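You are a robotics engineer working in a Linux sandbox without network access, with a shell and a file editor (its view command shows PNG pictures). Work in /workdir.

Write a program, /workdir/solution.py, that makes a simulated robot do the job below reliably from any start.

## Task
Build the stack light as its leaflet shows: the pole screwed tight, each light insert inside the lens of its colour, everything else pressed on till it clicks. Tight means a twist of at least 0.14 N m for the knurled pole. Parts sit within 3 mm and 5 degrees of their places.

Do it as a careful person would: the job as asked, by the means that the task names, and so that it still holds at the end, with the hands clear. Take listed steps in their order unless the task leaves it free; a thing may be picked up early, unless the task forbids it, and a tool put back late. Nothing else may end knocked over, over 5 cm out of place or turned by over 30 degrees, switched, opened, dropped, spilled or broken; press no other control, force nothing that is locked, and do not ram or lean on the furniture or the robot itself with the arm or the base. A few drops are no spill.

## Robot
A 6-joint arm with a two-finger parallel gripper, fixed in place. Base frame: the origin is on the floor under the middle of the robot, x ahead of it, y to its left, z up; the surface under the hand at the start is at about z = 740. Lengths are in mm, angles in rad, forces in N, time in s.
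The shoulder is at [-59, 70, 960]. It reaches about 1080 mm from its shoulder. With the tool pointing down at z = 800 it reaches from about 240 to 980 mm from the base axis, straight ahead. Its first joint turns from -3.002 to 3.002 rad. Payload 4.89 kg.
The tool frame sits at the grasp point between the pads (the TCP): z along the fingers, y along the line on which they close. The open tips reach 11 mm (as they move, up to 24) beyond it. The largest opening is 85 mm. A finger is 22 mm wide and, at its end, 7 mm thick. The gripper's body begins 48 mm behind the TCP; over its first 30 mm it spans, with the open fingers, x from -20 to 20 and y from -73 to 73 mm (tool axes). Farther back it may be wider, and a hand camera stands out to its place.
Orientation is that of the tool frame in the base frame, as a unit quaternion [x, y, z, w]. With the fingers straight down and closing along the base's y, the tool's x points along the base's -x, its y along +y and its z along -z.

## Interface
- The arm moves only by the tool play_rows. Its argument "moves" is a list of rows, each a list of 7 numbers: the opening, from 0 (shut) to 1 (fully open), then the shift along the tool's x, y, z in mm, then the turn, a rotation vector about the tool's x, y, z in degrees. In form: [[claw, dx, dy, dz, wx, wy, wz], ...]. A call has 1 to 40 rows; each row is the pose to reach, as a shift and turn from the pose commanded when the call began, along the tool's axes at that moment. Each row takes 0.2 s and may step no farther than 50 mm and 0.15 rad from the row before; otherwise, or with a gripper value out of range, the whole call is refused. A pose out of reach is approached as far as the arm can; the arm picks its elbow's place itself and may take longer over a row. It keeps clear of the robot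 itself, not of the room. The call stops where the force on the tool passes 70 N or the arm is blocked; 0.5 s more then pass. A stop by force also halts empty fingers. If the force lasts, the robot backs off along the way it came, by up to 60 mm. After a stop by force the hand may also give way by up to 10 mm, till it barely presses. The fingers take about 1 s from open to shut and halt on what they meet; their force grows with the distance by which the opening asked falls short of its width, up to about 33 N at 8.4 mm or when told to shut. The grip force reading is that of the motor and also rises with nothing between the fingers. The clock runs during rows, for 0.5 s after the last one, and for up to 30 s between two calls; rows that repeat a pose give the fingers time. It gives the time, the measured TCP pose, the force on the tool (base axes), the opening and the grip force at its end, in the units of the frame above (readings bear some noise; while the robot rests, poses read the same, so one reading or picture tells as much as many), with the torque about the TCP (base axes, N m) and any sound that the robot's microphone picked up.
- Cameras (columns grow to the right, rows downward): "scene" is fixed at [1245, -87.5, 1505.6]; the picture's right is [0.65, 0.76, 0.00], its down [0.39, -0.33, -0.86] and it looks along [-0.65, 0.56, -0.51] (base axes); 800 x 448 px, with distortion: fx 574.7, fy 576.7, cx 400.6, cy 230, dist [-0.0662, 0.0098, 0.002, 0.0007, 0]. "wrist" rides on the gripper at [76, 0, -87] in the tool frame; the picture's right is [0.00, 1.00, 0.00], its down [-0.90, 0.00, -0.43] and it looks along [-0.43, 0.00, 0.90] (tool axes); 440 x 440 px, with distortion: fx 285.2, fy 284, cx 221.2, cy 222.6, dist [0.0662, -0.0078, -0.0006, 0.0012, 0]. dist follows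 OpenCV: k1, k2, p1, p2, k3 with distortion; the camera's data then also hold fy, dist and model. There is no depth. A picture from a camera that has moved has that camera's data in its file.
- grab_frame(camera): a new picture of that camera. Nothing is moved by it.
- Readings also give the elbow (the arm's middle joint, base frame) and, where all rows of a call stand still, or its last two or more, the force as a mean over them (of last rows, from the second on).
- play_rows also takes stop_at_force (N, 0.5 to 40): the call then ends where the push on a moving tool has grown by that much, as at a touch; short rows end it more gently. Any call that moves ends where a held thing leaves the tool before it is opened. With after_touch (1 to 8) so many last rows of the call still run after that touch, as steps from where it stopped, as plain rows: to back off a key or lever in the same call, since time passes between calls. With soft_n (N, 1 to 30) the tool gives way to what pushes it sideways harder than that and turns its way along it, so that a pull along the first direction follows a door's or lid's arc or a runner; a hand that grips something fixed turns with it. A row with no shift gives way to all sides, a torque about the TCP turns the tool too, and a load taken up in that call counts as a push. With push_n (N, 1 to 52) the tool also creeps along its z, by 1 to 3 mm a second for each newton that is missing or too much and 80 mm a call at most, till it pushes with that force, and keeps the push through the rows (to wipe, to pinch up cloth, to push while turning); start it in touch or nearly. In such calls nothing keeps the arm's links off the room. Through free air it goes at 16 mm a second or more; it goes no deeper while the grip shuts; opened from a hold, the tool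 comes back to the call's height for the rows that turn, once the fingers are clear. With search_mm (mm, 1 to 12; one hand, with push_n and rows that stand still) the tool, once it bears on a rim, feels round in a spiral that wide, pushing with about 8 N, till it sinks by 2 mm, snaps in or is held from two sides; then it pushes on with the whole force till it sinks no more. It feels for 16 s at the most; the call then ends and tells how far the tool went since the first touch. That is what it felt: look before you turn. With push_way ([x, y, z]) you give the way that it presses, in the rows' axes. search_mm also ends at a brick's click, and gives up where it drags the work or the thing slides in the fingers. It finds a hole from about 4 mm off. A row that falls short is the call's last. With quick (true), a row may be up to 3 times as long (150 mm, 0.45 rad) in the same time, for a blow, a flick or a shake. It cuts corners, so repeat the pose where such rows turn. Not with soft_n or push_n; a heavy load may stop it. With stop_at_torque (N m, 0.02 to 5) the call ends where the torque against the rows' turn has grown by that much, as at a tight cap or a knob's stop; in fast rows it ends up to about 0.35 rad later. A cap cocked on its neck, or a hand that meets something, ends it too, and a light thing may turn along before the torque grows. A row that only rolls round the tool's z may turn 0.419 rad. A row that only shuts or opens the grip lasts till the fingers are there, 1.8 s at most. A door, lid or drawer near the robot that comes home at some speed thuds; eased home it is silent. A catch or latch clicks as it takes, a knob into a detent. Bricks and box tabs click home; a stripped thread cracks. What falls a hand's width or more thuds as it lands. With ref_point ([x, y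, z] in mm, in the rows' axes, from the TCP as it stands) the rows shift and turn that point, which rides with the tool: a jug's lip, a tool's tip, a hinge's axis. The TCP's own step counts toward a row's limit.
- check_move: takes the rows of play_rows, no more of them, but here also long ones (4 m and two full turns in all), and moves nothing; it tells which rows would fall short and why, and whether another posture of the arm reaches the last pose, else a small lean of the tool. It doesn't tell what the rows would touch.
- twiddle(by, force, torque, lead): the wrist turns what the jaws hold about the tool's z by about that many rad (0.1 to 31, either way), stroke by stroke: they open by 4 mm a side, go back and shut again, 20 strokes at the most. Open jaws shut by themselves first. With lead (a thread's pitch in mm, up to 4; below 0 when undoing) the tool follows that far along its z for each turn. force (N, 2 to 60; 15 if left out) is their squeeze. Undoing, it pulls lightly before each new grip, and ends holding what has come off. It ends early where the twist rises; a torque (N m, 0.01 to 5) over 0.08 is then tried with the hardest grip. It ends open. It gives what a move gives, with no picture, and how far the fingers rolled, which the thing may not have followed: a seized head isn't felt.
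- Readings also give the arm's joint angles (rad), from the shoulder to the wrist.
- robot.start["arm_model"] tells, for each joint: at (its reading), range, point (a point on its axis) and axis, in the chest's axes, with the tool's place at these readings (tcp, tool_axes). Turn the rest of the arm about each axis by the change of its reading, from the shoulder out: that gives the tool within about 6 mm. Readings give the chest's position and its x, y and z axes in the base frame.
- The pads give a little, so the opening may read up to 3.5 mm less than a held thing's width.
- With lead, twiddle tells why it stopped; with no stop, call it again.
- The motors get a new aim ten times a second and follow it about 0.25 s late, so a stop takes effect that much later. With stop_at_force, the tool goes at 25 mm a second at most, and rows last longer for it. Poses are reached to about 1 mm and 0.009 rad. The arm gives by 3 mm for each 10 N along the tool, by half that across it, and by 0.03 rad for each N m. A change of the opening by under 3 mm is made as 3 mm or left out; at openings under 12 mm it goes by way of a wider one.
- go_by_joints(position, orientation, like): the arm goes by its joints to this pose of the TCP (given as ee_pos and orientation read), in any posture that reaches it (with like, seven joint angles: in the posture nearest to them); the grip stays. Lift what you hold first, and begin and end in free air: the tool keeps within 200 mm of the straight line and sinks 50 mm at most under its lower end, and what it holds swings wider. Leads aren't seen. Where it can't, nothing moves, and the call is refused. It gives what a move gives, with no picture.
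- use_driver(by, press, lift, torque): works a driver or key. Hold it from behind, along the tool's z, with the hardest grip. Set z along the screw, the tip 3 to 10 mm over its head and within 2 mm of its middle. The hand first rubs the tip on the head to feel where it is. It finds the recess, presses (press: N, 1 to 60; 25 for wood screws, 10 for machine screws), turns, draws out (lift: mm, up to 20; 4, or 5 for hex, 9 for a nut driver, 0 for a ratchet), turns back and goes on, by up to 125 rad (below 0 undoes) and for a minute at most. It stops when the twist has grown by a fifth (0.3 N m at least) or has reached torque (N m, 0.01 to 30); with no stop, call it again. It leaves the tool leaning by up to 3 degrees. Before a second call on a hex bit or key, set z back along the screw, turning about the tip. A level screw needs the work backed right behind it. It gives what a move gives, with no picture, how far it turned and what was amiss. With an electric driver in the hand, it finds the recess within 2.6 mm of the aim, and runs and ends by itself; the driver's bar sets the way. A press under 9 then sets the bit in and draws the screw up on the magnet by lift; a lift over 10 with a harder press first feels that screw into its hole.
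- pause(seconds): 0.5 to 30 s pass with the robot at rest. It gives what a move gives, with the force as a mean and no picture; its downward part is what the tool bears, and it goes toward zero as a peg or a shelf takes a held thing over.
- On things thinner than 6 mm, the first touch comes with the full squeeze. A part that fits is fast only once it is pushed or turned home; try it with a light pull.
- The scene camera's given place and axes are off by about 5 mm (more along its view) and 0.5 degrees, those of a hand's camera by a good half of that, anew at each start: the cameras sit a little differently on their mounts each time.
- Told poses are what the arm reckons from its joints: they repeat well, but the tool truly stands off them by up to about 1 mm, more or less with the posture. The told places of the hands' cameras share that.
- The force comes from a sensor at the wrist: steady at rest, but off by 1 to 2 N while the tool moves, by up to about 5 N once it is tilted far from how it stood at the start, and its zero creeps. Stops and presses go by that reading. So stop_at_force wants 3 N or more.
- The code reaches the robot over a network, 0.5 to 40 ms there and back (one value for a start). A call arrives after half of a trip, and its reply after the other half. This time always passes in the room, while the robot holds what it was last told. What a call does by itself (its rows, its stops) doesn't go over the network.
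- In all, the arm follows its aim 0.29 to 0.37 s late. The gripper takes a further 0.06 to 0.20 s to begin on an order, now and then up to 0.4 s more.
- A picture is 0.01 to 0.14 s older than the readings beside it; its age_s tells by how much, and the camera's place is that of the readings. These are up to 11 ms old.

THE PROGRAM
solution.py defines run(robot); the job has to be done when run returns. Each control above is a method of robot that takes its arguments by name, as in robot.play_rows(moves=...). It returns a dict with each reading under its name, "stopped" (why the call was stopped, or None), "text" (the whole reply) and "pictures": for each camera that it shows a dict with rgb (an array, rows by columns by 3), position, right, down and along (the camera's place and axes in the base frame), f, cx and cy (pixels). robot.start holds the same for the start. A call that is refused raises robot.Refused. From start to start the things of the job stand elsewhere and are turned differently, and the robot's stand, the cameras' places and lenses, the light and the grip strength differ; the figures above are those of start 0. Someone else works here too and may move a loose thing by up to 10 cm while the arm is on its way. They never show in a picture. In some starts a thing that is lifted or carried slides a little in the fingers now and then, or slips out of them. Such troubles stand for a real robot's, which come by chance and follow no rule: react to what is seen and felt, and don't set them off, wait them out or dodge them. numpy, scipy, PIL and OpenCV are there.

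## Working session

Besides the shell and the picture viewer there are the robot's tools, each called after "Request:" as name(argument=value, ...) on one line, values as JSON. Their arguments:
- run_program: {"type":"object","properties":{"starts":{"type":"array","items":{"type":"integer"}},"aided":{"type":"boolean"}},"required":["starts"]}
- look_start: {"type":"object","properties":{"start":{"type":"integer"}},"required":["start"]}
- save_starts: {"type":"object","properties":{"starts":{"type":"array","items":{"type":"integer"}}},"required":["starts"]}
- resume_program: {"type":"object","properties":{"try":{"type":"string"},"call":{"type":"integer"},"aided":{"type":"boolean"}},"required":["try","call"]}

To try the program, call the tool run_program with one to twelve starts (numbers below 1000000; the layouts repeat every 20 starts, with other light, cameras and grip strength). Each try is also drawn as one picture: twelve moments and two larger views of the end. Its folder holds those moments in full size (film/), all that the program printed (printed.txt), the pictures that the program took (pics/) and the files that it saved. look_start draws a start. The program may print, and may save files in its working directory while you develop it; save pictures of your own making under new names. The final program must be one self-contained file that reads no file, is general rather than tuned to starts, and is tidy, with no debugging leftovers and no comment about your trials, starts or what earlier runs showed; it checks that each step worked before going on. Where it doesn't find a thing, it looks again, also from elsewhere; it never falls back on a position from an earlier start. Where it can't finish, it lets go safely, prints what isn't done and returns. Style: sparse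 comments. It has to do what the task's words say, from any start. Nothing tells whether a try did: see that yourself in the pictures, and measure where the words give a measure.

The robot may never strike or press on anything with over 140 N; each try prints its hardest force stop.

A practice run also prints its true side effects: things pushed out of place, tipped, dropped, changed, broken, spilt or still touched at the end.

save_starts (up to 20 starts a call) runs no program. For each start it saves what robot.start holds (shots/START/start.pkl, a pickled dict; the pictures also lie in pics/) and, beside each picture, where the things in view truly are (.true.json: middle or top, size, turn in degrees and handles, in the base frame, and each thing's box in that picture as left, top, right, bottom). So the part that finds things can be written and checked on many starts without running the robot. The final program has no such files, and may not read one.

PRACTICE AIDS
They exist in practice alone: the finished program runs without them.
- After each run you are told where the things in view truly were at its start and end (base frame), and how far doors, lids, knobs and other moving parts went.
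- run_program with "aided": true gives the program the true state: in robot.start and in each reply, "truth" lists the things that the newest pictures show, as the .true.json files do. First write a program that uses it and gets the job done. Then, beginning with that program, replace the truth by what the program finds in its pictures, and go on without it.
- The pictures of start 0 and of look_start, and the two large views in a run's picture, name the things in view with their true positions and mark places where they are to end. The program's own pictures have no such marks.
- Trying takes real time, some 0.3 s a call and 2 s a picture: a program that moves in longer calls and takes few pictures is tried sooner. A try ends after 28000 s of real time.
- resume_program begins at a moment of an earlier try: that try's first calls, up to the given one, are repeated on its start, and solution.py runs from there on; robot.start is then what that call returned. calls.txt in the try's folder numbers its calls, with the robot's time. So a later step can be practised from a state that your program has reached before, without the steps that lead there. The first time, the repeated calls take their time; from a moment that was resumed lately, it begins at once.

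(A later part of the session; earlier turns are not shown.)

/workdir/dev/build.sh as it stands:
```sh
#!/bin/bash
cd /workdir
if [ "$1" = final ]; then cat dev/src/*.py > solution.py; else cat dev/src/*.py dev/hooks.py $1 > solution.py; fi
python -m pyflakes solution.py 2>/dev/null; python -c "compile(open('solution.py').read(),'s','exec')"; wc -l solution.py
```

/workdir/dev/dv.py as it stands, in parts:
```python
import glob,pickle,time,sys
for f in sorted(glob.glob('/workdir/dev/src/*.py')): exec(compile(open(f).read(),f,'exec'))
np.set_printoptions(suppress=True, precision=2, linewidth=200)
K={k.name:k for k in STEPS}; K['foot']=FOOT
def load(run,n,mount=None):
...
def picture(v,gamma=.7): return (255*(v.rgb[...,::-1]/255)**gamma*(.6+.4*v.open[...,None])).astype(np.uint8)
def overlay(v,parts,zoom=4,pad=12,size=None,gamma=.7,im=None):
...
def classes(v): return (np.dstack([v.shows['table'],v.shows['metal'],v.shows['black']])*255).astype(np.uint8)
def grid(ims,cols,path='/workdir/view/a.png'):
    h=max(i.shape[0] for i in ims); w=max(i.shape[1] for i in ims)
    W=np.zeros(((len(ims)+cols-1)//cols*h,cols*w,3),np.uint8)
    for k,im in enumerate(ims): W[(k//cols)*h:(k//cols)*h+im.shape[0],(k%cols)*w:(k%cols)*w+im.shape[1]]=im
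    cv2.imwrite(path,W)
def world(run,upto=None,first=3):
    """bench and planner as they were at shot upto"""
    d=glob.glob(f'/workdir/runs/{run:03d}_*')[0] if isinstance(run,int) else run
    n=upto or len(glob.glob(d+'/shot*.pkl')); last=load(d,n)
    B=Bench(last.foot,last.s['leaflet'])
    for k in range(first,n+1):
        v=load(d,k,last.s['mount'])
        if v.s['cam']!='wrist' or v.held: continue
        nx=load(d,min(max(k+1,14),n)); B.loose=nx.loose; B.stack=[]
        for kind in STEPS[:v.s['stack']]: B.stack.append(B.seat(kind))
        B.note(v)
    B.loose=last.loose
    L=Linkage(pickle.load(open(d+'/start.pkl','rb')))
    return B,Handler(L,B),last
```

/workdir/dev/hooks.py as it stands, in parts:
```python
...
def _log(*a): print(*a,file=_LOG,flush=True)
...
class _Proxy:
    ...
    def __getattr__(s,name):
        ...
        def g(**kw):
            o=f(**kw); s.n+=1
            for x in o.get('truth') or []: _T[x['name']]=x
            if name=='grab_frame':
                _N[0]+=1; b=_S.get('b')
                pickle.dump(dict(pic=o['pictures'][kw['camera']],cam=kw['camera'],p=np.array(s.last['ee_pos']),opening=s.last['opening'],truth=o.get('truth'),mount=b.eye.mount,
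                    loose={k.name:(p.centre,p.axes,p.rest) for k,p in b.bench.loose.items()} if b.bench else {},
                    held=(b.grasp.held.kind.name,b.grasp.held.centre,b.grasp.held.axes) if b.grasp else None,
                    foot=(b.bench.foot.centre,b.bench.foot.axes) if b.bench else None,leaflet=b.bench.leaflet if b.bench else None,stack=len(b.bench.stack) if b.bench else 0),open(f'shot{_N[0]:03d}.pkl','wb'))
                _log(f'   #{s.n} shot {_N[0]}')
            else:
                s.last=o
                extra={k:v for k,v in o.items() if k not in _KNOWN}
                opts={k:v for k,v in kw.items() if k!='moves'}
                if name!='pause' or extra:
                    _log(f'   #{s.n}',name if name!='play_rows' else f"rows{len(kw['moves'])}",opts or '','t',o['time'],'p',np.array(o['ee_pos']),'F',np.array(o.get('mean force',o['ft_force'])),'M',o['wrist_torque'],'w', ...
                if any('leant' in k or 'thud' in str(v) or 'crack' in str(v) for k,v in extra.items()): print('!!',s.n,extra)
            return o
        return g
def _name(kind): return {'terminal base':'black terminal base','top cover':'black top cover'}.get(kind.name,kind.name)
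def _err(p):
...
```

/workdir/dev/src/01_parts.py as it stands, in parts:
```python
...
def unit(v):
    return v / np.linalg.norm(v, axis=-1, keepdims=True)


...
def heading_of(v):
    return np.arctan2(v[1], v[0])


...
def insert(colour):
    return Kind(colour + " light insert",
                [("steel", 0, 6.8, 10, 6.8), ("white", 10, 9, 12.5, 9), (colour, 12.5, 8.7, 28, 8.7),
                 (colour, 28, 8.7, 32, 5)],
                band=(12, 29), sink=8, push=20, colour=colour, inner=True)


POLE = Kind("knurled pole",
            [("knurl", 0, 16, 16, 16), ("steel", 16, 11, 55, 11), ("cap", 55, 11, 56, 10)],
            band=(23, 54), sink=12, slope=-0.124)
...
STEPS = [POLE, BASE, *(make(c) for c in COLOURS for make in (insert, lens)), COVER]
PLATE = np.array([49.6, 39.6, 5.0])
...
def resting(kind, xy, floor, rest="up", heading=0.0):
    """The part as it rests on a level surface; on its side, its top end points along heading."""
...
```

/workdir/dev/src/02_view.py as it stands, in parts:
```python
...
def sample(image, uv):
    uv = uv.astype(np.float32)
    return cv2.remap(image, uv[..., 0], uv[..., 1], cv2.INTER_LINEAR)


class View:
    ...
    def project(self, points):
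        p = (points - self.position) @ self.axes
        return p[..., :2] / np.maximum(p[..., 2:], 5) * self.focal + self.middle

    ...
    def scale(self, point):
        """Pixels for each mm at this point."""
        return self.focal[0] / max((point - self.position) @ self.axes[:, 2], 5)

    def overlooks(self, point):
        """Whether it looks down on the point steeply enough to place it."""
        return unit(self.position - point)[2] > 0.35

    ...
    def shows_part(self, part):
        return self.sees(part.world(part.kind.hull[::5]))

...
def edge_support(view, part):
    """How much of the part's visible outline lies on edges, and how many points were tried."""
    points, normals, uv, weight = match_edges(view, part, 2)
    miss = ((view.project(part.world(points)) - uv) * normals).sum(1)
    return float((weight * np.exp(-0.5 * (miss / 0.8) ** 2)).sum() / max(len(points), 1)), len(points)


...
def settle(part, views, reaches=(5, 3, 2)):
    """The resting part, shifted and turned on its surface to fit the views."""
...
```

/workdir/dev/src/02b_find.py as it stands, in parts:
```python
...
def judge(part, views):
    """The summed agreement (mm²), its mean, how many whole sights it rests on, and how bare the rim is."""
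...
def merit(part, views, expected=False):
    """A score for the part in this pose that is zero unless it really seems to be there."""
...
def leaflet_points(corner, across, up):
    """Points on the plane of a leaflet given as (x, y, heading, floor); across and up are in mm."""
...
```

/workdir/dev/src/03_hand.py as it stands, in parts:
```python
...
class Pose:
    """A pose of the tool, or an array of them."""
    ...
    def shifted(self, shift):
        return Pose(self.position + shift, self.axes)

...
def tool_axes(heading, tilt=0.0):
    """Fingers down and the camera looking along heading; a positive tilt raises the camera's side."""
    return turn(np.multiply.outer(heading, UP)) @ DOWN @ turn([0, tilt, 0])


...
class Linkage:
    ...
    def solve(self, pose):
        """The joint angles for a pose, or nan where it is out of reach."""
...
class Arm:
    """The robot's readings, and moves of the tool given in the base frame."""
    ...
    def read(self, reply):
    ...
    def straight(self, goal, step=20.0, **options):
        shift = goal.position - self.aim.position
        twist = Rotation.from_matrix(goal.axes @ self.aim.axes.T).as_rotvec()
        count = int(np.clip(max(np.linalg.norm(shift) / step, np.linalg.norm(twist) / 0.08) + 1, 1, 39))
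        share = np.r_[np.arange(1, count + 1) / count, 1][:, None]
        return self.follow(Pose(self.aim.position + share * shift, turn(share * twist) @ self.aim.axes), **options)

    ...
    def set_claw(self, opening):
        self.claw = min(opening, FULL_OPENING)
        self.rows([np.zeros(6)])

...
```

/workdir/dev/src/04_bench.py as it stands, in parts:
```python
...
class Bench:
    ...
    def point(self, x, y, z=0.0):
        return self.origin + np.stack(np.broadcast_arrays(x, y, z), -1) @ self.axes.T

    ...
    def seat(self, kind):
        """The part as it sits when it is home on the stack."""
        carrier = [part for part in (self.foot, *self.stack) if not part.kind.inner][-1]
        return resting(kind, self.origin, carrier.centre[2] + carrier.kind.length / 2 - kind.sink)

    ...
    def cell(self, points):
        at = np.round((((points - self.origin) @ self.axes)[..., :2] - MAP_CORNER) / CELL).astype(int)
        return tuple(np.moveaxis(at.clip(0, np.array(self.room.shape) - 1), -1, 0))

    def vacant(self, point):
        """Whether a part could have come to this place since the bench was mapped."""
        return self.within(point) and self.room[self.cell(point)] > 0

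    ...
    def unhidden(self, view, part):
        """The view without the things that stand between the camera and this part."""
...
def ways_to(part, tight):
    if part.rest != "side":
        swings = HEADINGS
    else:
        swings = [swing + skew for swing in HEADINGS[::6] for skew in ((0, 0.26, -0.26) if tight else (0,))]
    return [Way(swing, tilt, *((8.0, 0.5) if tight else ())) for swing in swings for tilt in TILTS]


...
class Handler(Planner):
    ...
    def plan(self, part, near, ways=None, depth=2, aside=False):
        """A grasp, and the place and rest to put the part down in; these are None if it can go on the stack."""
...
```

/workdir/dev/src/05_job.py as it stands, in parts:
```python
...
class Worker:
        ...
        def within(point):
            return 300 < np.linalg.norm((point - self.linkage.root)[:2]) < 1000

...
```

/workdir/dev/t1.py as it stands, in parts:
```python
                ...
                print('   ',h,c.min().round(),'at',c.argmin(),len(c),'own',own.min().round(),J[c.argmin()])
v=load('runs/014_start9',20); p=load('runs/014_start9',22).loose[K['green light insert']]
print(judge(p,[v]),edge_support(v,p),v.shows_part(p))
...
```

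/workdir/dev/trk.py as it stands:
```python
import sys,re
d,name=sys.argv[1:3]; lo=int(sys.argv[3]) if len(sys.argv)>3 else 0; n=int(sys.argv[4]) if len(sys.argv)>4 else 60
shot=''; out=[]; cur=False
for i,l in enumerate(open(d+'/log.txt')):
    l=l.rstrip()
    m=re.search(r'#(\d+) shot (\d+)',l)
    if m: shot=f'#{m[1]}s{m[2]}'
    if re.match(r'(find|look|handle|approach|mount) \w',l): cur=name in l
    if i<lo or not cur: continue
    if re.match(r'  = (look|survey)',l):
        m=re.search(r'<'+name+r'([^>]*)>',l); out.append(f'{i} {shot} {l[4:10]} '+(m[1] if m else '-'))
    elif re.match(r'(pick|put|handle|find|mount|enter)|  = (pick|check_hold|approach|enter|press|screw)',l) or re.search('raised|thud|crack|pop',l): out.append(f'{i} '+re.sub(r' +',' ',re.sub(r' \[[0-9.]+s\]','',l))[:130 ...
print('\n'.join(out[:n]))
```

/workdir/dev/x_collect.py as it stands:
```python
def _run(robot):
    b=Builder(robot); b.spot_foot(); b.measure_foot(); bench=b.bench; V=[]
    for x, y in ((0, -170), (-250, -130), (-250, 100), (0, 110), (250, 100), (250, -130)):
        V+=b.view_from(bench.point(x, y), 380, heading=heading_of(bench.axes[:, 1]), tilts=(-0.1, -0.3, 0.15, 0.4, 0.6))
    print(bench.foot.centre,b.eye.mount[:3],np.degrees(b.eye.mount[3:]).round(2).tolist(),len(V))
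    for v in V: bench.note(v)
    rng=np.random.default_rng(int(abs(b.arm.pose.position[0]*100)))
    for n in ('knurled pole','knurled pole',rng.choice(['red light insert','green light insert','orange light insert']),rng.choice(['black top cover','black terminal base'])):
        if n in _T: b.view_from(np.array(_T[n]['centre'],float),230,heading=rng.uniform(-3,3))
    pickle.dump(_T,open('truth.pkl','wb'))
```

```bash
cd /workdir && ls shots | tr '\n' ' '; cat > /tmp/lf.py <<'EOF'
import sys; sys.path.insert(0,'/workdir/dev')
from dv import *
ims=[]
for d in sorted(glob.glob('/workdir/runs/022_*'))+sorted(glob.glob('/workdir/runs/020_*'))[6:]+sorted(glob.glob('/workdir/runs/021_*')):
    n=len(glob.glob(d+'/shot*.pkl')); lf=load(d,n).s['leaflet']
    a,u=np.meshgrid(np.linspace(-210,210,280),np.linspace(305,0,200))
    P=leaflet_points(lf,a.ravel(),u.ravel()).reshape(200,280,3)
    best=None
    for k in range(1,16):
        v=load(d,k); uv=v.project(P); c=sample(v.open,uv).mean()*min(v.scale(P[100,140]),0.6)*(((P[100,140]-v.position)@v.axes[:,2])>100)
        if best is None or c>best[0]: best=(c,sample(picture(v,1),uv))
    im=best[1].copy(); cv2.putText(im,d[-2:],(4,16),0,0.6,(255,0,255),2); ims.append(im)
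grid(ims,5)
EOF
python /tmp/lf.py
```

```text
0 1 10 11 12 13 14 15 16 17 18 19 2 3 4 5 6 7 8 9 
```

View /workdir/view/a.png

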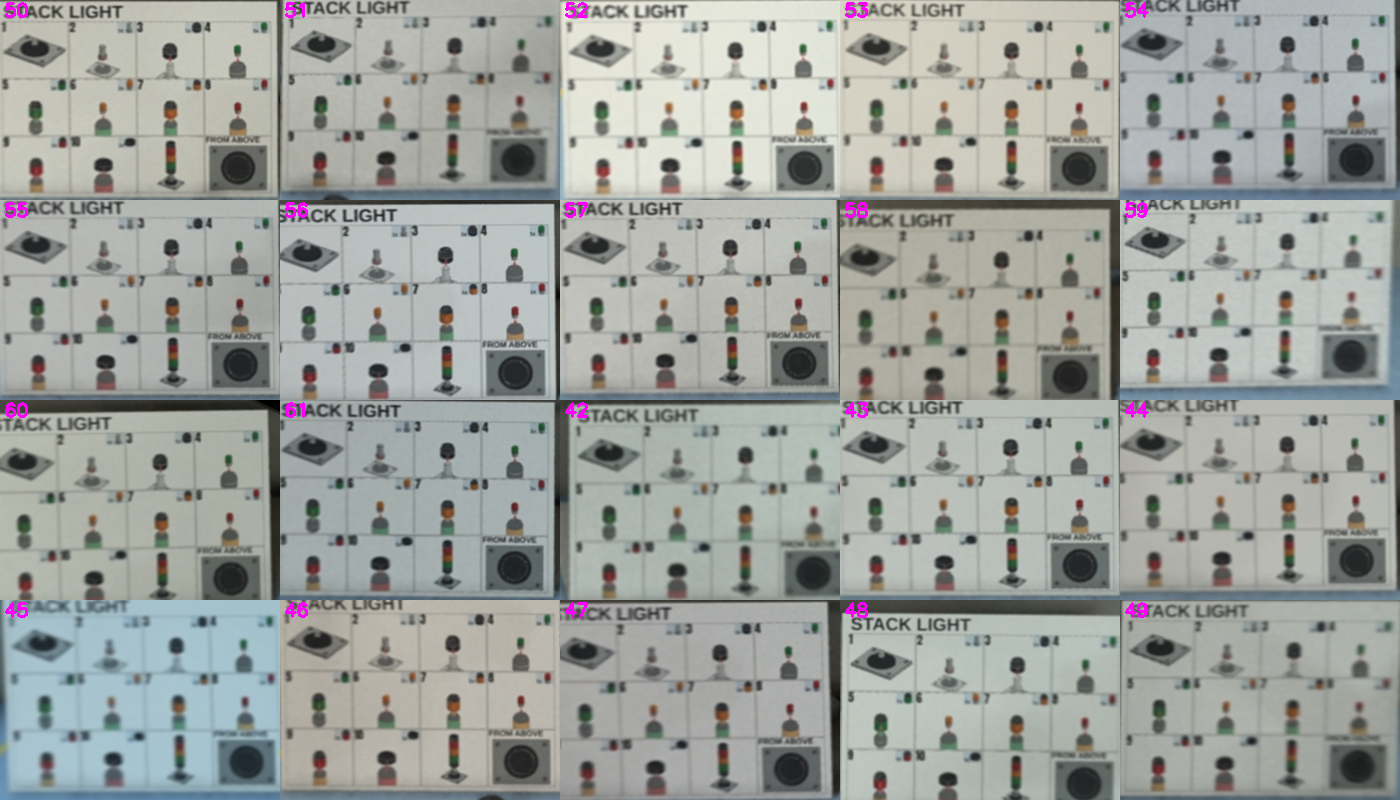

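```bash
cd /workdir && cat > dev/t_dead.py <<'EOF'
import sys; sys.path.insert(0,'/workdir/dev')
from dv import *
import multiprocessing as mp
run=sys.argv[1]
B,H,last=world(run,16)
near=H.linkage.solve(Pose(B.point(0,-100,260),tool_axes(heading_of(B.axes[:,1]))))
loose0=dict(B.loose)
def job(a):
    name,rest,n=a
    kind=K[name]; rng=np.random.default_rng(n)
    B.stack=[]
    for k in STEPS[:STEPS.index(kind)]: B.stack.append(B.seat(k))
    while True:
        xy=rng.uniform(-130,130,2); p=resting(kind,B.point(*xy),B.floor,rest,rng.uniform(0,6.3))
        h=(p.world(kind.hull)-B.origin)@B.axes
        if np.hypot(*xy)<130 and not ((abs(h[:,0])<PLATE[0])&(abs(h[:,1])<PLATE[1])&(h[:,2]<6)).any() and np.hypot(*xy)>35+kind.radius and B.within(p.centre): break
    B.loose={kind:p}
    t=time.time(); r=H.plan(p,near) or H.plan(p,near,ways_to(p,True))
    return name,rest,xy,bool(r),time.time()-t
cases=[(n,r,i) for n,r in [('green light insert','side'),('red light insert','side'),('red lens','side'),('red lens','up'),('red lens','down'),('top cover','up'),('top cover','down')] for i in range(40)]
with mp.Pool(2) as P: R=P.map(job,cases)
import collections
G=collections.defaultdict(list)
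for n,r,xy,ok,t in R: G[n,r].append((np.hypot(*xy),ok,t,xy))
for k,v in G.items():
    print(k,'fail',sum(not o for _,o,_,_ in v),'of',len(v),'at',[tuple(map(int,xy)) for d,o,_,xy in sorted(v,key=lambda a:a[0]) if not o],'max t %.1f'%max(t for _,_,t,_ in v))
EOF
OMP_NUM_THREADS=1 timeout 560 python dev/t_dead.py runs/022_start50
```

```text
('green light insert', 'side') fail 0 of 40 at [] max t 1.2
('red light insert', 'side') fail 0 of 40 at [] max t 1.0
('red lens', 'side') fail 0 of 40 at [] max t 1.1
('red lens', 'up') fail 0 of 40 at [] max t 1.4
('red lens', 'down') fail 0 of 40 at [] max t 2.4
('top cover', 'up') fail 0 of 40 at [] max t 2.3
('top cover', 'down') fail 1 of 40 at [(24, 73)] max t 2.6
```

```bash
cd /workdir && cat > /tmp/sl.py <<'EOF'
import sys,re,numpy as np
for d in sys.argv[1:]:
    try: L=open(d+'/log.txt').read().split('\n')
    except: continue
    foot=None; stage=''; t0=0
    for i,l in enumerate(L):
        m=re.search(r'= measure_foot .*?\[([-0-9.]+), ([-0-9.]+), ',l)
        if m: foot=np.array([float(m[1]),float(m[2])])
        if l.startswith('handle'): kind=l[7:-6]
        if re.match(r'(pick|put|mount|enter|check_hold)',l): stage=l.split()[0]
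        m=re.search(r't ([0-9.]+) p \[(.*?)\]',l)
        if m: t=float(m[1]); p=np.array(m[2].split(),float)
        if l.startswith('  = pick'): t0=t; p0=p
        if 'left the tool' in l: print(d[-11:],kind,stage,'r=%.0f'%np.linalg.norm(p[:2]-foot),'z=%.0f'%(p[2]-740),'dt=%.1f'%(t-t0 if stage!='pick' else 0), 'path=%.0f'%(np.linalg.norm(p-p0) if stage!='pick' else 0))
EOF
python /tmp/sl.py runs/01[4-8]_* runs/020_* runs/022_*
```

```text
016_start15 green light insert put r=177 z=104 dt=6.3 path=16
016_start16 knurled pole pick r=181 z=99 dt=0.0 path=0
016_start16 orange light insert check_hold r=174 z=62 dt=10.3 path=39
016_start16 orange lens mount r=162 z=290 dt=2.1 path=182
016_start16 top cover enter r=1 z=267 dt=9.5 path=276
016_start17 knurled pole pick r=190 z=103 dt=0.0 path=0
016_start17 green light insert mount r=16 z=174 dt=3.3 path=158
016_start17 green lens pick r=92 z=106 dt=0.0 path=0
016_start17 green lens pick r=90 z=94 dt=0.0 path=0
016_start17 red light insert mount r=7 z=253 dt=3.9 path=213
016_start17 top cover mount r=10 z=290 dt=4.7 path=348
016_start18 red light insert pick r=165 z=103 dt=0.0 path=0
/016_start5 green light inser put r=113 z=98 dt=2.2 path=40
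/016_start5 green light insert put r=207 z=90 dt=3.3 path=14
/016_start5 green light insert pick r=273 z=100 dt=0.0 path=0
020_start39 orange light insert put r=222 z=104 dt=1.7 path=133
020_start39 red light insert put r=261 z=101 dt=2.0 path=12
020_start41 orange light insert check_hold r=190 z=44 dt=11.8 path=63
020_start43 orange light insert check_hold r=166 z=46 dt=11.5 path=56
020_start43 orange light insert put r=183 z=86 dt=2.3 path=22
022_start54 knurled pole pick r=170 z=122 dt=0.0 path=0
022_start54 orange light insert put r=153 z=103 dt=3.8 path=28
022_start54 orange light insert put r=196 z=160 dt=1.4 path=57
022_start54 orange light insert put r=125 z=102 dt=10.4 path=33
022_start56 green lens mount r=174 z=220 dt=1.6 path=112
022_start57 green light insert mount r=83 z=204 dt=3.2 path=122
022_start57 green lens mount r=91 z=220 dt=1.6 path=112
022_start61 knurled pole pick r=197 z=123 dt=0.0 path=0
```

```bash
cd /workdir && cat > dev/x_drop2.py <<'EOF'

import random
_R=random.Random(); _D={'done':set()}
_follow2=Arm.follow
def _f2(s,poses,**k):
    b=_S['b']
    if b.grasp and not k and not _D.get('busy') and b.grasp.held.kind not in _D['done']:
        if not _D.get('seeded'): _D['seeded']=1; _R.seed(int(abs(s.pose.position[0]*1000))+_SEED)
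        r=np.linalg.norm((poses.position-b.bench.origin)[:,:2],axis=1); near=np.nonzero(r<_RAD)[0]
        if len(near) and r[-1]<10:
            g=b.grasp; _D['done'].add(g.held.kind)
            if _R.random()<_P:
                i=int(_R.choice(near)); at=poses.position[i]; _D['busy']=1
                try:
                    b.grasp=None
                    _follow2(s,poses[:i+1])
                    off=np.array([_R.gauss(0,_SIG),_R.gauss(0,_SIG),0]); s.straight(s.aim.shifted(off)); at=at+off
                    _log('DROP',g.held.kind.name,((at-b.bench.origin)@b.bench.axes).round(),'stack',len(b.bench.stack)); print('DROP',g.held.kind.name,((at-b.bench.origin)@b.bench.axes).round())
                    s.set_claw(g.width+8); b.grasp=g; s.set_claw(0)
                finally: _D['busy']=0
                return _follow2(s,poses[i:],**k)
    return _follow2(s,poses,**k)
Arm.follow=_f2
_P,_RAD,_SIG,_SEED=0.6,45,4,0
EOF
sed -i "s/if any('leant' in k or 'thud' in str(v) or 'crack' in str(v) for k,v in extra.items()): print('!!',s.n,extra)/if any('leant' in k or 'pop' in str(v) or 'crack' in str(v) for k,v in extra.items()): print('!!',s.n,str(extra)[:90])/" dev/hooks.py; dev/build.sh dev/x_drop2.py
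```

```text
1722 solution.py
```

Request:
run_program(starts=[62,63,64,65,66,67,68,69], aided=true)

```text
start 62: the program ran to its end; ended at 1101 s after 555 calls; force stops 0; side effects: none; picture: runs/023_start62/film.png
truly, at the start (base frame, mm): knurled pole middle [732.0, 458.0, 754.0], turned -172.0 degrees; black terminal base middle [319.0, 470.0, 761.0], turned 0.0 degrees; green light insert middle [347.0, 585.0, 749.0], turned 143.0 degrees; green lens middle [600.0, 648.0, 766.0], turned 135.0 degrees; orange light insert middle [669.0, 733.0, 749.0], turned 120.0 degrees; orange lens middle [486.0, 742.0, 766.0], turned 151.0 degrees; red light insert middle [172.0, 524.0, 749.0], turned -89.0 degrees; red lens middle [379.0, 731.0, 766.0], turned -87.0 degrees; black top cover middle [260.0, 617.0, 748.0], turned -39.0 degrees; black thumb nut middle [112.0, 595.0, 747.0], turned -90.0 degrees; red suction cup middle [60.0, 675.0, 755.0], turned -90.0 degrees
truly, at the end (base frame, mm): knurled pole middle [470.0, 625.0, 788.0], turned -56.0 degrees; black terminal base middle [470.0, 625.0, 825.0], turned 82.0 degrees; green lens middle [470.0, 625.0, 862.0], turned 135.0 degrees; orange lens middle [470.0, 625.0, 904.0], turned 151.0 degrees; red lens middle [470.0, 625.0, 947.0], turned 26.0 degrees; black top cover middle [470.0, 625.0, 971.0], turned -54.0 degrees
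DROP terminal base [ -8. -16. 141.]
Trying again: the terminal base slipped out of the fingers.
DROP orange light insert [ 26. -20. 233.]
Trying again: the orange light insert slipped out of the fingers.
DROP red light insert [ -3. -11. 264.]
Trying again: the red light insert slipped out of the fingers.
DROP red lens [-21.  26. 291.]
Trying again: the red lens slipped out of the fingers.
calls 555 shots 71 time 1101.2 cpu 61

start 63: the program ran to its end; ended at 1407 s after 722 calls; force stops 0; side effects: none; picture: runs/023_start63/film.png
truly, at the start (base frame, mm): knurled pole middle [491.0, 674.0, 754.0], turned -134.0 degrees; black terminal base middle [272.0, 715.0, 761.0], turned 154.0 degrees; green light insert middle [421.0, 694.0, 749.0], turned 92.0 degrees; green lens middle [607.0, 536.0, 766.0], turned 62.0 degrees; orange light insert middle [443.0, 471.0, 749.0], turned -150.0 degrees; orange lens middle [443.0, 593.0, 766.0], turned 16.0 degrees; red light insert middle [570.0, 748.0, 749.0], turned -29.0 degrees; red lens middle [137.0, 561.0, 766.0], turned -2.0 degrees; black top cover middle [36.0, 743.0, 748.0], turned -168.0 degrees
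truly, at the end (base frame, mm): knurled pole middle [320.0, 575.0, 788.0], turned 42.0 degrees; black terminal base middle [320.0, 575.0, 825.0], turned 143.0 degrees; green light insert middle [291.0, 609.0, 762.0], turned 130.0 degrees; green lens middle [607.0, 536.0, 766.0], turned 62.0 degrees; orange light insert middle [443.0, 471.0, 749.0], turned -150.0 degrees; orange lens middle [443.0, 593.0, 766.0], turned 16.0 degrees; red light insert middle [570.0, 748.0, 749.0], turned -29.0 degrees; red lens middle [137.0, 561.0, 766.0], turned -2.0 degrees; black top cover middle [36.0, 743.0, 748.0], turned -168.0 degrees; stack light leaflet middle [320.0, 884.0, 873.0], turned 0.0 degrees
DROP knurled pole [ -2.  -3. 113.]
Trying again: the knurled pole slipped out of the fingers.
Trying again: the fingers did not get the knurled pole.
Trying again: the knurled pole slipped out of the fingers.
Trying again: the knurled pole slipped out of the fingers.
DROP green light insert [-30.  35. 188.]
Trying again: the green light insert slipped out of the fingers.
Trying again: the green light insert could not be approached.
Trying again: the green light insert could not be approached.
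Trying again: the green light insert could not be approached.
Trying again: the green light insert could not be approached.
Trying again: the green light insert could not be approached.
Trying again: the green light insert could not be approached.
Trying again: the green light insert could not be approached.
Trying again: the green light insert could not be approached.
Trying again: the green light insert could not be approached.
Stopped: the green light insert could not be fitted. Not fitted: green light insert, green lens, orange light insert, orange lens, red light insert, red lens, top cover.
calls 722 shots 170 time 1407.4 cpu 232

start 64: the program ran to its end; ended at 339 s after 215 calls; force stops 0; side effects: none; picture: runs/023_start64/film.png
truly, at the start (base frame, mm): knurled pole middle [279.0, 589.0, 754.0], turned 36.0 degrees; black terminal base middle [-50.0, 803.0, 761.0], turned -139.0 degrees; green light insert middle [374.0, 822.0, 749.0], turned -68.0 degrees; green lens middle [524.0, 528.0, 766.0], turned 31.0 degrees; orange light insert middle [155.0, 823.0, 749.0], turned -17.0 degrees; orange lens middle [283.0, 854.0, 766.0], turned -131.0 degrees; red light insert middle [177.0, 892.0, 749.0], turned -59.0 degrees; red lens middle [475.0, 662.0, 766.0], turned 15.0 degrees; black top cover middle [40.0, 811.0, 748.0], turned 44.0 degrees
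truly, at the end (base frame, mm): knurled pole middle [328.0, 689.0, 757.0], turned 79.0 degrees; black terminal base middle [-50.0, 803.0, 761.0], turned -139.0 degrees; green light insert middle [374.0, 822.0, 749.0], turned -68.0 degrees; green lens middle [524.0, 528.0, 766.0], turned 31.0 degrees; orange light insert middle [155.0, 823.0, 749.0], turned -17.0 degrees; orange lens middle [283.0, 854.0, 766.0], turned -131.0 degrees; red light insert middle [177.0, 892.0, 749.0], turned -59.0 degrees; red lens middle [475.0, 662.0, 766.0], turned 15.0 degrees; black top cover middle [40.0, 811.0, 748.0], turned 44.0 degrees; stack light leaflet middle [270.0, 1034.0, 873.0], turned 0.0 degrees; black thumb nut middle [-88.0, 695.0, 747.0], turned -90.0 degrees
DROP knurled pole [ 21. -26. 124.]
Trying again: the knurled pole slipped out of the fingers.
Trying again: the fingers did not get the knurled pole.
Trying again: the fingers did not get the knurled pole.
Trying again: the fingers did not get the knurled pole.
Trying again: the fingers did not get the knurled pole.
Trying again: the fingers did not get the knurled pole.
Trying again: the fingers did not get the knurled pole.
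Trying again: the fingers did not get the knurled pole.
Trying again: the fingers did not get the knurled pole.
Trying again: the fingers did not get the knurled pole.
Trying again: the fingers did not get the knurled pole.
Stopped: the knurled pole could not be fitted. Not fitted: knurled pole, terminal base, green light insert, green lens, orange light insert, orange lens, red light insert, red lens, top cover.
calls 215 shots 42 time 338.6 cpu 45

start 65: the program ran to its end; ended at 572 s after 316 calls; force stops 0; side effects: none; picture: runs/023_start65/film.png
truly, at the start (base frame, mm): knurled pole middle [674.0, 701.0, 754.0], turned 87.0 degrees; black terminal base middle [370.0, 689.0, 761.0], turned -59.0 degrees; green light insert middle [302.0, 547.0, 749.0], turned -131.0 degrees; green lens middle [515.0, 532.0, 766.0], turned 118.0 degrees; orange light insert middle [436.0, 614.0, 749.0], turned 57.0 degrees; orange lens middle [238.0, 595.0, 766.0], turned 103.0 degrees; red light insert middle [80.0, 740.0, 749.0], turned -12.0 degrees; red lens middle [342.0, 477.0, 766.0], turned -16.0 degrees; black top cover middle [190.0, 695.0, 748.0], turned 170.0 degrees; black thumb nut middle [12.0, 545.0, 747.0], turned -90.0 degrees; red suction cup middle [-40.0, 625.0, 755.0], turned -90.0 degrees; brass cup holder middle [-50.0, 570.0, 763.0], turned -90.0 degrees; brass cup holder middle [-50.0, 515.0, 763.0], turned -90.0 degrees; red suction cup middle [-105.0, 625.0, 755.0], turned -90.0 degrees; brass cup holder middle [-110.0, 570.0, 763.0], turned -90.0 degrees; brass cup holder middle [-110.0, 515.0, 763.0], turned -90.0 degrees
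truly, at the end (base frame, mm): knurled pole middle [408.0, 610.0, 774.0], turned 93.0 degrees; black terminal base middle [370.0, 689.0, 761.0], turned -59.0 degrees; green light insert middle [393.0, 433.0, 749.0], turned -43.0 degrees; green lens middle [515.0, 532.0, 766.0], turned 118.0 degrees; orange light insert middle [671.0, 585.0, 749.0], turned -2.0 degrees; orange lens middle [238.0, 595.0, 766.0], turned 103.0 degrees; red lens middle [258.0, 452.0, 766.0], turned -30.0 degrees; black top cover middle [190.0, 695.0, 748.0], turned 170.0 degrees; stack light leaflet middle [370.0, 884.0, 873.0], turned 0.0 degrees; black thumb nut middle [12.0, 545.0, 747.0], turned -90.0 degrees
Trying again: the knurled pole slipped out of the fingers.
DROP knurled pole [ 38.  25. 123.]
Trying again: the knurled pole slipped out of the fingers.
Trying again: there is no way to take the knurled pole.
Trying again: the knurled pole slipped out of the fingers.
Stopped: the knurled pole was not found. Not fitted: knurled pole, terminal base, green light insert, green lens, orange light insert, orange lens, red light insert, red lens, top cover.
calls 316 shots 83 time 571.7 cpu 103

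start 66: the program ran to its end; ended at 2029 s after 1141 calls; force stops 0; side effects: none; picture: runs/023_start66/film.png
truly, at the start (base frame, mm): knurled pole middle [580.0, 718.0, 754.0], turned 162.0 degrees; black terminal base middle [230.0, 537.0, 761.0], turned -106.0 degrees; green light insert middle [222.0, 731.0, 749.0], turned -24.0 degrees; green lens middle [434.0, 760.0, 766.0], turned -16.0 degrees; orange light insert middle [606.0, 617.0, 749.0], turned 149.0 degrees; orange lens middle [173.0, 619.0, 766.0], turned -45.0 degrees; red light insert middle [297.0, 529.0, 749.0], turned 103.0 degrees; red lens middle [465.0, 630.0, 766.0], turned 180.0 degrees; black top cover middle [92.0, 653.0, 748.0], turned -132.0 degrees
truly, at the end (base frame, mm): knurled pole middle [320.0, 625.0, 788.0], turned 98.0 degrees; black terminal base middle [320.0, 625.0, 825.0], turned -113.0 degrees; green lens middle [320.0, 625.0, 862.0], turned -19.0 degrees; orange light insert middle [320.0, 625.0, 896.0], turned 56.0 degrees; orange lens middle [200.0, 605.0, 766.0], turned -29.0 degrees; red light insert middle [297.0, 529.0, 749.0], turned 103.0 degrees; red lens middle [465.0, 630.0, 766.0], turned 180.0 degrees; black top cover middle [92.0, 653.0, 748.0], turned -132.0 degrees; stack light leaflet middle [287.0, 924.0, 873.0], turned 2.0 degrees
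Trying again: the knurled pole slipped out of the fingers.
DROP knurled pole [  8.   3. 115.]
Trying again: the knurled pole slipped out of the fingers.
DROP green light insert [-29.  27. 187.]
Trying again: the green light insert slipped out of the fingers.
DROP green lens [ -0.   2. 197.]
Trying again: the green lens slipped out of the fingers.
DROP orange light insert [  6.  -5. 222.]
Trying again: the orange light insert slipped out of the fingers.
Trying again: the orange light insert slipped out of the fingers.
DROP orange lens [-30.  -6. 252.]
Trying again: the orange lens slipped out of the fingers.
Trying again: the orange lens could not be approached.
Trying again: the orange lens could not be approached.
Trying again: the orange lens could not be approached.
Trying again: the orange lens could not be approached.
Trying again: the orange lens could not be approached.
Trying again: the orange lens could not be approached.
Trying again: the orange lens could not be approached.
Trying again: the orange lens could not be approached.
Trying again: the orange lens could not be approached.
Trying again: the orange lens could not be approached.
Trying again: the orange lens could not be approached.
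Stopped: the orange lens could not be fitted. Not fitted: orange lens, red light insert, red lens, top cover.
calls 1141 shots 254 time 2029.0 cpu 294

start 67: the program ran to its end; ended at 833 s after 419 calls; force stops 0; side effects: light orange insert on the floor; picture: runs/023_start67/film.png
truly, at the start (base frame, mm): knurled pole middle [171.0, 758.0, 754.0], turned -22.0 degrees; black terminal base middle [336.0, 859.0, 761.0], turned -57.0 degrees; green light insert middle [82.0, 787.0, 749.0], turned -57.0 degrees; green lens middle [622.0, 693.0, 766.0], turned -68.0 degrees; orange light insert middle [636.0, 853.0, 749.0], turned -39.0 degrees; orange lens middle [254.0, 814.0, 766.0], turned 174.0 degrees; red light insert middle [4.0, 650.0, 749.0], turned 12.0 degrees; red lens middle [436.0, 811.0, 766.0], turned 61.0 degrees; black top cover middle [149.0, 585.0, 748.0], turned -64.0 degrees
truly, at the end (base frame, mm): knurled pole middle [320.0, 725.0, 788.0], turned -31.0 degrees; black terminal base middle [320.0, 725.0, 825.0], turned 16.0 degrees; green lens middle [320.0, 725.0, 862.0], turned -52.0 degrees; orange lens middle [254.0, 814.0, 766.0], turned 174.0 degrees; red light insert middle [4.0, 650.0, 749.0], turned 12.0 degrees; red lens middle [436.0, 811.0, 766.0], turned 61.0 degrees; black top cover middle [149.0, 585.0, 748.0], turned -64.0 degrees; stack light leaflet middle [320.0, 1034.0, 873.0], turned 0.0 degrees
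DROP terminal base [  8.  24. 144.]
Trying again: the terminal base slipped out of the fingers.
Trying again: the fingers did not get the green light insert.
DROP green light insert [-13.   9. 180.]
Trying again: the green light insert slipped out of the fingers.
DROP orange light insert [ 25. -25. 233.]
Trying again: the orange light insert slipped out of the fingers.
Stopped: the orange light insert was not found. Not fitted: orange light insert, orange lens, red light insert, red lens, top cover.
calls 419 shots 67 time 832.8 cpu 65

start 68: the program ran to its end; ended at 554 s after 266 calls; force stops 0; side effects: none; picture: runs/023_start68/film.png
truly, at the start (base frame, mm): knurled pole middle [455.0, 552.0, 754.0], turned -30.0 degrees; black terminal base middle [40.0, 787.0, 761.0], turned -111.0 degrees; green light insert middle [359.0, 544.0, 749.0], turned -175.0 degrees; green lens middle [533.0, 800.0, 766.0], turned -86.0 degrees; orange light insert middle [363.0, 788.0, 749.0], turned -57.0 degrees; orange lens middle [461.0, 764.0, 766.0], turned 137.0 degrees; red light insert middle [263.0, 712.0, 749.0], turned 89.0 degrees; red lens middle [287.0, 823.0, 766.0], turned 60.0 degrees; black top cover middle [180.0, 742.0, 748.0], turned -144.0 degrees
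truly, at the end (base frame, mm): knurled pole middle [370.0, 675.0, 788.0], turned 11.0 degrees; black terminal base middle [370.0, 675.0, 825.0], turned -160.0 degrees; green light insert middle [363.0, 668.0, 855.0], turned 143.0 degrees; green lens middle [533.0, 800.0, 766.0], turned -86.0 degrees; orange light insert middle [363.0, 788.0, 749.0], turned -57.0 degrees; orange lens middle [461.0, 764.0, 766.0], turned 137.0 degrees; red light insert middle [309.0, 711.0, 749.0], turned -179.0 degrees; red lens middle [287.0, 823.0, 766.0], turned 60.0 degrees; black top cover middle [140.0, 750.0, 748.0], turned -124.0 degrees; stack light leaflet middle [370.0, 984.0, 873.0], turned 0.0 degrees
DROP terminal base [-33.  12. 154.]
Trying again: the terminal base slipped out of the fingers.
Trying again: the terminal base did not go in.
DROP green light insert [  0.  -0. 176.]
Trying again: the green light insert slipped out of the fingers.
Stopped: the green light insert was not found. Not fitted: green light insert, green lens, orange light insert, orange lens, red light insert, red lens, top cover.
calls 266 shots 54 time 554.2 cpu 50

start 69: the program ran to its end; ended at 451 s after 229 calls; force stops 0; side effects: none; picture: runs/023_start69/film.png
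truly, at the start (base frame, mm): knurled pole middle [505.0, 646.0, 754.0], turned 171.0 degrees; black terminal base middle [295.0, 485.0, 761.0], turned -24.0 degrees; green light insert middle [405.0, 731.0, 749.0], turned -139.0 degrees; green lens middle [385.0, 432.0, 766.0], turned 27.0 degrees; orange light insert middle [709.0, 471.0, 749.0], turned -141.0 degrees; orange lens middle [606.0, 516.0, 766.0], turned -22.0 degrees; red light insert middle [794.0, 379.0, 749.0], turned 108.0 degrees; red lens middle [365.0, 531.0, 766.0], turned 17.0 degrees; black top cover middle [241.0, 594.0, 748.0], turned -122.0 degrees
truly, at the end (base frame, mm): knurled pole middle [491.0, 534.0, 788.0], turned -165.0 degrees; green light insert middle [405.0, 731.0, 749.0], turned -139.0 degrees; green lens middle [361.0, 392.0, 766.0], turned 47.0 degrees; orange light insert middle [709.0, 471.0, 749.0], turned -141.0 degrees; orange lens middle [606.0, 516.0, 766.0], turned -22.0 degrees; red light insert middle [794.0, 379.0, 749.0], turned 108.0 degrees; red lens middle [365.0, 531.0, 766.0], turned 17.0 degrees; black top cover middle [241.0, 594.0, 748.0], turned -122.0 degrees; stack light leaflet middle [771.0, 675.0, 873.0], turned -44.0 degrees
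Trying again: the knurled pole slipped out of the fingers.
DROP knurled pole [  2.  -5. 114.]
Trying again: the knurled pole slipped out of the fingers.
DROP terminal base [ -7. -13. 140.]
Trying again: the terminal base slipped out of the fingers.
Stopped: the terminal base was not found. Not fitted: terminal base, green light insert, green lens, orange light insert, orange lens, red light insert, red lens, top cover.
calls 229 shots 50 time 451.1 cpu 53
```

```bash
cd /workdir && for c in "63 green light insert" "64 knurled pole" "65 knurled pole" "66 orange lens"; do set -- $c; s=$1; shift; n=$(grep -n "DROP $*" runs/023_start$s/log.txt | cut -d: -f1); echo "== $s"; python dev/trk.py runs/023_start$s "$*" $n 17 | cut -c1-140; done
```

```text
== 63
490  #294 rows1 t 635.1 p [290.5 609.9 926.9] F [-0.1 -0.1 0.5] M [0.0, 0.03, -0.03] w 25.2 0.0 {'heard': 'thud'}
493  mount raised Setback('the green light insert slipped out of the fingers')
494  handle raised Setback('the green light insert slipped out of the fingers')
495 handle green light insert False
497 find green light insert
501 #299s49 look < -
505 #302s50 look < -
510 #306s51 look < -
526 #325s57 survey -
541 #344s63 survey  up [293.7 615.6 756. ] h0 err [ 2.7  6.6 -6. ] tilt 0
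548 #349s64 look <  side [285.  607.3 749. ] h52 err [ -6.   -1.7 -13. ] tilt 0
553 #353s65 look <  side [286.5 608.6 749. ] h3 err [ -4.5  -0.4 -13. ] tilt 0
554 find green light insert
559 #357s66 look <  up [291.6 611.3 756. ] h0 err [ 0.6  2.3 -6. ] tilt 0
565 #361s67 look <  side [286.8 607.8 749. ] h-3 err [ -4.2  -1.2 -13. ] tilt 0
566 find green light insert
570 #364s68 look <  up [291.9 611.2 756. ] h0 err [ 0.9  2.2 -6. ] tilt 0
== 64
86  mount raised Setback('the knurled pole slipped out of the fingers')
87  handle raised Setback('the knurled pole slipped out of the fingers')
88 handle knurled pole False
90 find knurled pole
94 #70s17 look <  down [322.6 682.1 768. ] h0 err [ 5.6  4.1 11. ] tilt 89
101 #75s18 look <  up [325.4 669.6 768. ] h0 err [ 8.4 -8.4 11. ] tilt 89
107 #80s19 look <  up [326.6 670.3 768. ] h0 err [ 9.6 -7.7 11. ] tilt 89
108  = approach (G(P[326.6 670.3 787.2] h-60 t0.00 w22 c-0.7), None, None) 
109 pick G(P[326.6 670.3 787.2] h-60 t0.00 w22 c-0.7)
116 find knurled pole
120 #88s20 look <  down [329.  683.5 768. ] h0 err [ 3.  -1.5 11. ] tilt 88
122  pick raised Setback('the fingers did not get the knurled pole')
123  handle raised Setback('the fingers did not get the knurled pole')
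124 handle knurled pole False
130 #92s21 look <  up [336.5 673.5 768. ] h0 err [ 10.5 -11.5  11. ] tilt 88
136 #97s22 look <  up [337.1 673.9 768. ] h0 err [ 11.1 -11.1  11. ] tilt 88
137  = approach (G(P[337.1 673.9 787.2] h-30 t0.00 w22 c-0.7), None, None) 
== 65
173  mount raised Setback('the knurled pole slipped out of the fingers')
174  handle raised Setback('the knurled pole slipped out of the fingers')
175 handle knurled pole False
177 find knurled pole
181 #118s23 look < -
185 #121s24 look < -
190 #125s25 look < -
205 #144s31 survey  side [-51.8 812.7 754.4] h-82 err [-600.8  101.7  -13.6] tilt 0
207 find knurled pole
213 #148s32 look < -
218 #152s33 look < -
222 #155s34 look < -
237 #173s40 survey  side [-51.5 814.  754.4] h-81 err [-600.5  103.   -13.6] tilt 0
239  = approach 
240  handle raised Setback('there is no way to take the knurled pole')
241 handle knurled pole False
243 find knurled pole
== 66
773  #457 rows1 t 934.0 p [289.3 618.8 992.9] F [ 0.1 0.3 -0.3] M [-0.07, 0.05, 0.01] w 53.6 0.0 {'heard': 'thud'}
776  mount raised Setback('the orange lens slipped out of the fingers')
777  handle raised Setback('the orange lens slipped out of the fingers')
778 handle orange lens False
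780 find orange lens
784 #462s68 look <  down [199.8 604.  766. ] h0 err [-0.2 -1.   0. ] tilt 180
791 #467s69 look < -
792 find orange lens
796 #470s70 look < -
800 #473s71 look <  down [200.  604.7 766. ] h0 err [ 0.  -0.3  0. ] tilt 180
807 #478s72 look < -
808 find orange lens
812 #481s73 look < -
816 #484s74 look <  down [199.8 604.7 766. ] h0 err [-0.2 -0.3  0. ] tilt 180
823 #489s75 look < -
824 find orange lens
828 #492s76 look <  down [199.6 604.7 766. ] h0 err [-0.4 -0.3  0. ] tilt 180
```

```bash
cd /workdir && cat > /tmp/m.py <<'EOF'
import sys; sys.path.insert(0,'/workdir/dev')
from dv import *
ims=[]
for s in (63,64,65,66,68,69):
    d=f'/workdir/runs/023_start{s}'; n=len(glob.glob(d+'/shot*.pkl'))
    L=open(d+'/log.txt').read(); import re
    k=int(re.search(r'shot (\d+)',L[L.rindex('DROP'):])[1])
    v=load(d,k); im=picture(v); cv2.putText(im,f'{s} {k}',(4,16),0,0.6,(255,0,255),2); ims.append(im)
grid(ims,3)
EOF
python /tmp/m.py
```

```text
(no output)
```

View /workdir/view/a.png

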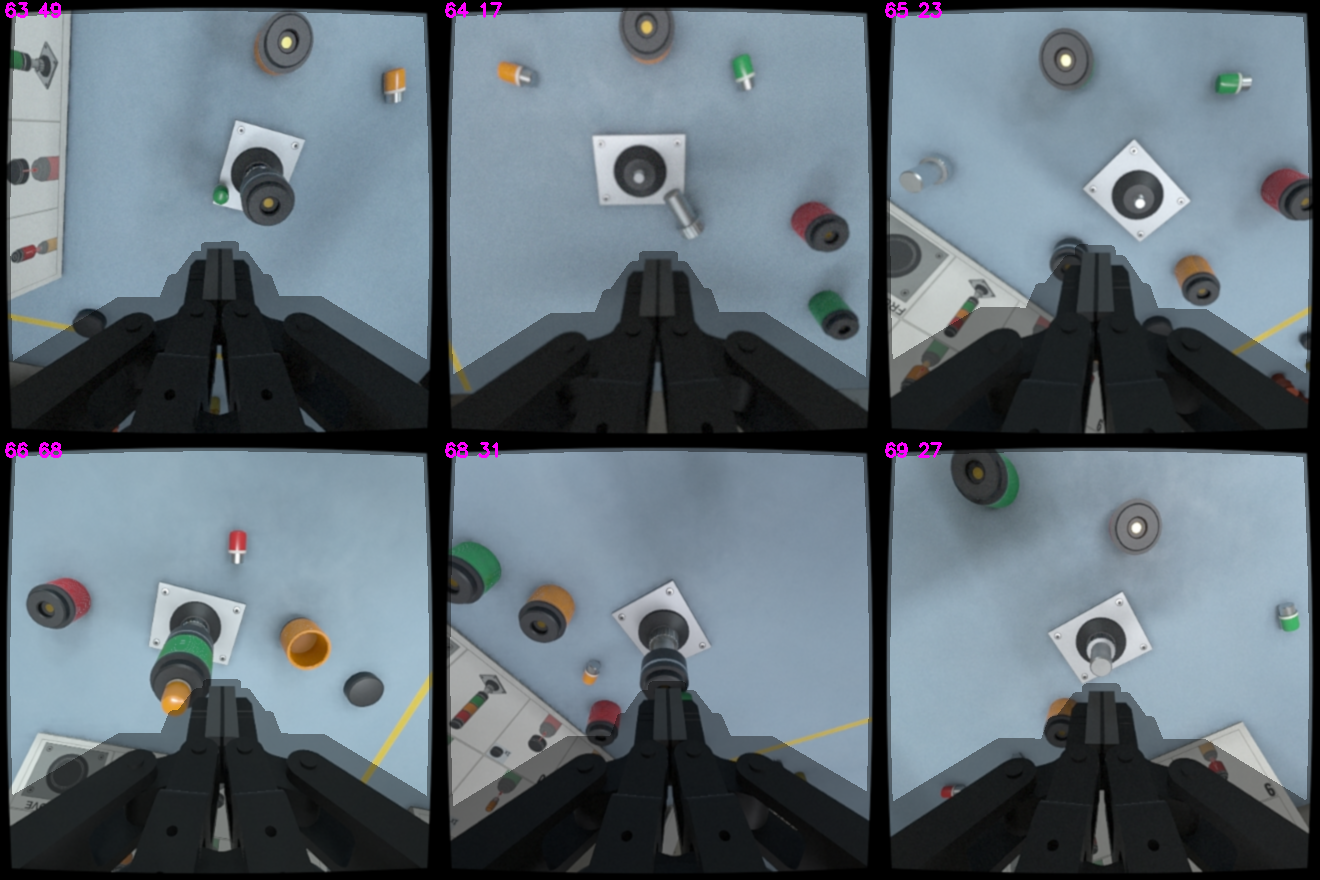

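```bash
cd /workdir && cat > /tmp/m.py <<'EOF'
import sys; sys.path.insert(0,'/workdir/dev')
from dv import *
ims=[]
d='/workdir/runs/023_start66'; v=load(d,69); p=v.loose[K['orange lens']]
B,H,_=world(d,69); own=B.unhidden(v,p); f=settle(p,[own])
print('66',own.shows_part(p),v.overlooks(p.centre),unit(v.position-p.centre),f.centre,judge(f,[own]),edge_support(own,f),merit(f,[own],True))
ims.append(picture(own)); ims.append(overlay(own,[f],size=440))
d='/workdir/runs/023_start65'
for k in (23,24,25):
    v=load(d,k); p=resting(POLE,(549,711),740); f=settle(p,[v])
    print('65',k,v.shows_part(p),v.overlooks(p.centre),f.centre,judge(f,[v]),edge_support(v,f),merit(f,[v]))
    if k==23: ims.append(overlay(v,[f],size=440)); ims.append(overlay(v,[f],size=440,im=classes(v)))
B,H,_=world(d,23); print(B.vacant(p.centre),B.within(p.centre),B.room[B.cell(p.centre)])
d='/workdir/runs/023_start69'
ims.append(cv2.resize(cv2.imread(sorted(glob.glob(d+'/film/*scene*') or glob.glob(d+'/film/*'))[-1]),(440,246)))
grid(ims,3)
print(sorted(glob.glob(d+'/film/*')))
EOF
python /tmp/m.py; grep -n "terminal base" runs/023_start69/log.txt | tail -22 | cut -c1-150 | head -8; python - <<'EOF'
import pickle,glob
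for f in sorted(glob.glob('/workdir/runs/023_start69/shot*.pkl'))[25:]:
    s=pickle.load(open(f,'rb')); t=[x for x in s['truth'] or [] if 'base' in x['name']]
    if t: print(f[-7:],t[0]['centre'],t[0].get('tilt'),t[0].get('box'))
EOF
```

```text
66 1.0 True [-0.28 -0.    0.96] [199.71 604.38 766.  ] (np.float64(872.6315218506073), np.float64(0.3727375565434268), 1.0, np.float64(0.9575861838416141)) (0.7079724569938356, 140) 0.0
65 23 1.0 True [547.43 711.21 768.  ] (np.float64(506.35405547262724), np.float64(0.3145652530541455), 1.0, np.float64(1.0)) (0.5958320063705047, 114) 504.2435749951482
65 24 1.0 True [547.98 711.06 768.  ] (np.float64(520.9529214416841), np.float64(0.3018519779539495), 1.0, np.float64(1.0)) (0.5971441134382242, 137) 519.465138994021
65 25 0.5435696840286255 True [547.32 710.64 768.  ] (np.float64(-146.13071997003493), np.float64(-0.11996861388808801), 0.581129789352417, np.float64(1.0)) (0.7026638263395677, 36) -0.0
True True 82.0
['/workdir/runs/023_start69/film/00_0s.png', '/workdir/runs/023_start69/film/01_13s.png', '/workdir/runs/023_start69/film/02_39s.png', '/workdir/runs/023_start69/film/03_68s.png', '/workdir/runs/023_start69/film/04_87s.png', '/workdir/runs/023_start69/film/05_114s.png', '/workdir/runs/023_start69/film/06_135s.png', '/workdir/runs/023_start69/film/07_174s.png', '/workdir/runs/023_start69/film/08_208s.png', '/workdir/runs/023_start69/film/09_310s.png', '/workdir/runs/023_start69/film/10_395s.png', '/workdir/runs/023_start69/film/11_451s.png']
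210:fit terminal base
211:handle terminal base False
212:approach terminal base False
216:look terminal base
218:  = look <red lens up [365.2 532.1 766. ] h0 err [ 0.2  1.1 -0. ] tilt 0> <top cover up [239.8 594.  748.5] h0 err [-1.2 -0.   0.5] tilt 0> <termi
227:mount terminal base
231:DROP terminal base [ -7. -13. 140.] stack 1
235:   mount raised Setback('the terminal base slipped out of the fingers')
026.pkl [295.0, 485.0, 761.0] 0 None
027.pkl [95.0, 165.0, 69.0] 90 None
028.pkl [95.0, 165.0, 69.0] 90 None
029.pkl [95.0, 165.0, 69.0] 90 None
030.pkl [95.0, 165.0, 69.0] 90 None
031.pkl [95.0, 165.0, 69.0] 90 None
032.pkl [95.0, 165.0, 69.0] 90 None
033.pkl [95.0, 165.0, 69.0] 90 None
034.pkl [95.0, 165.0, 69.0] 90 None
035.pkl [95.0, 165.0, 69.0] 90 None
036.pkl [95.0, 165.0, 69.0] 90 None
037.pkl [95.0, 165.0, 69.0] 90 None
038.pkl [95.0, 165.0, 69.0] 90 None
039.pkl [95.0, 165.0, 69.0] 90 None
040.pkl [95.0, 165.0, 69.0] 90 None
041.pkl [95.0, 165.0, 69.0] 90 None
042.pkl [95.0, 165.0, 69.0] 90 None
043.pkl [95.0, 165.0, 69.0] 90 None
044.pkl [95.0, 165.0, 69.0] 90 None
045.pkl [95.0, 165.0, 69.0] 90 None
046.pkl [95.0, 165.0, 69.0] 90 None
047.pkl [95.0, 165.0, 69.0] 90 None
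048.pkl [95.0, 165.0, 69.0] 90 None
049.pkl [95.0, 165.0, 69.0] 90 None
050.pkl [95.0, 165.0, 69.0] 90 None
```

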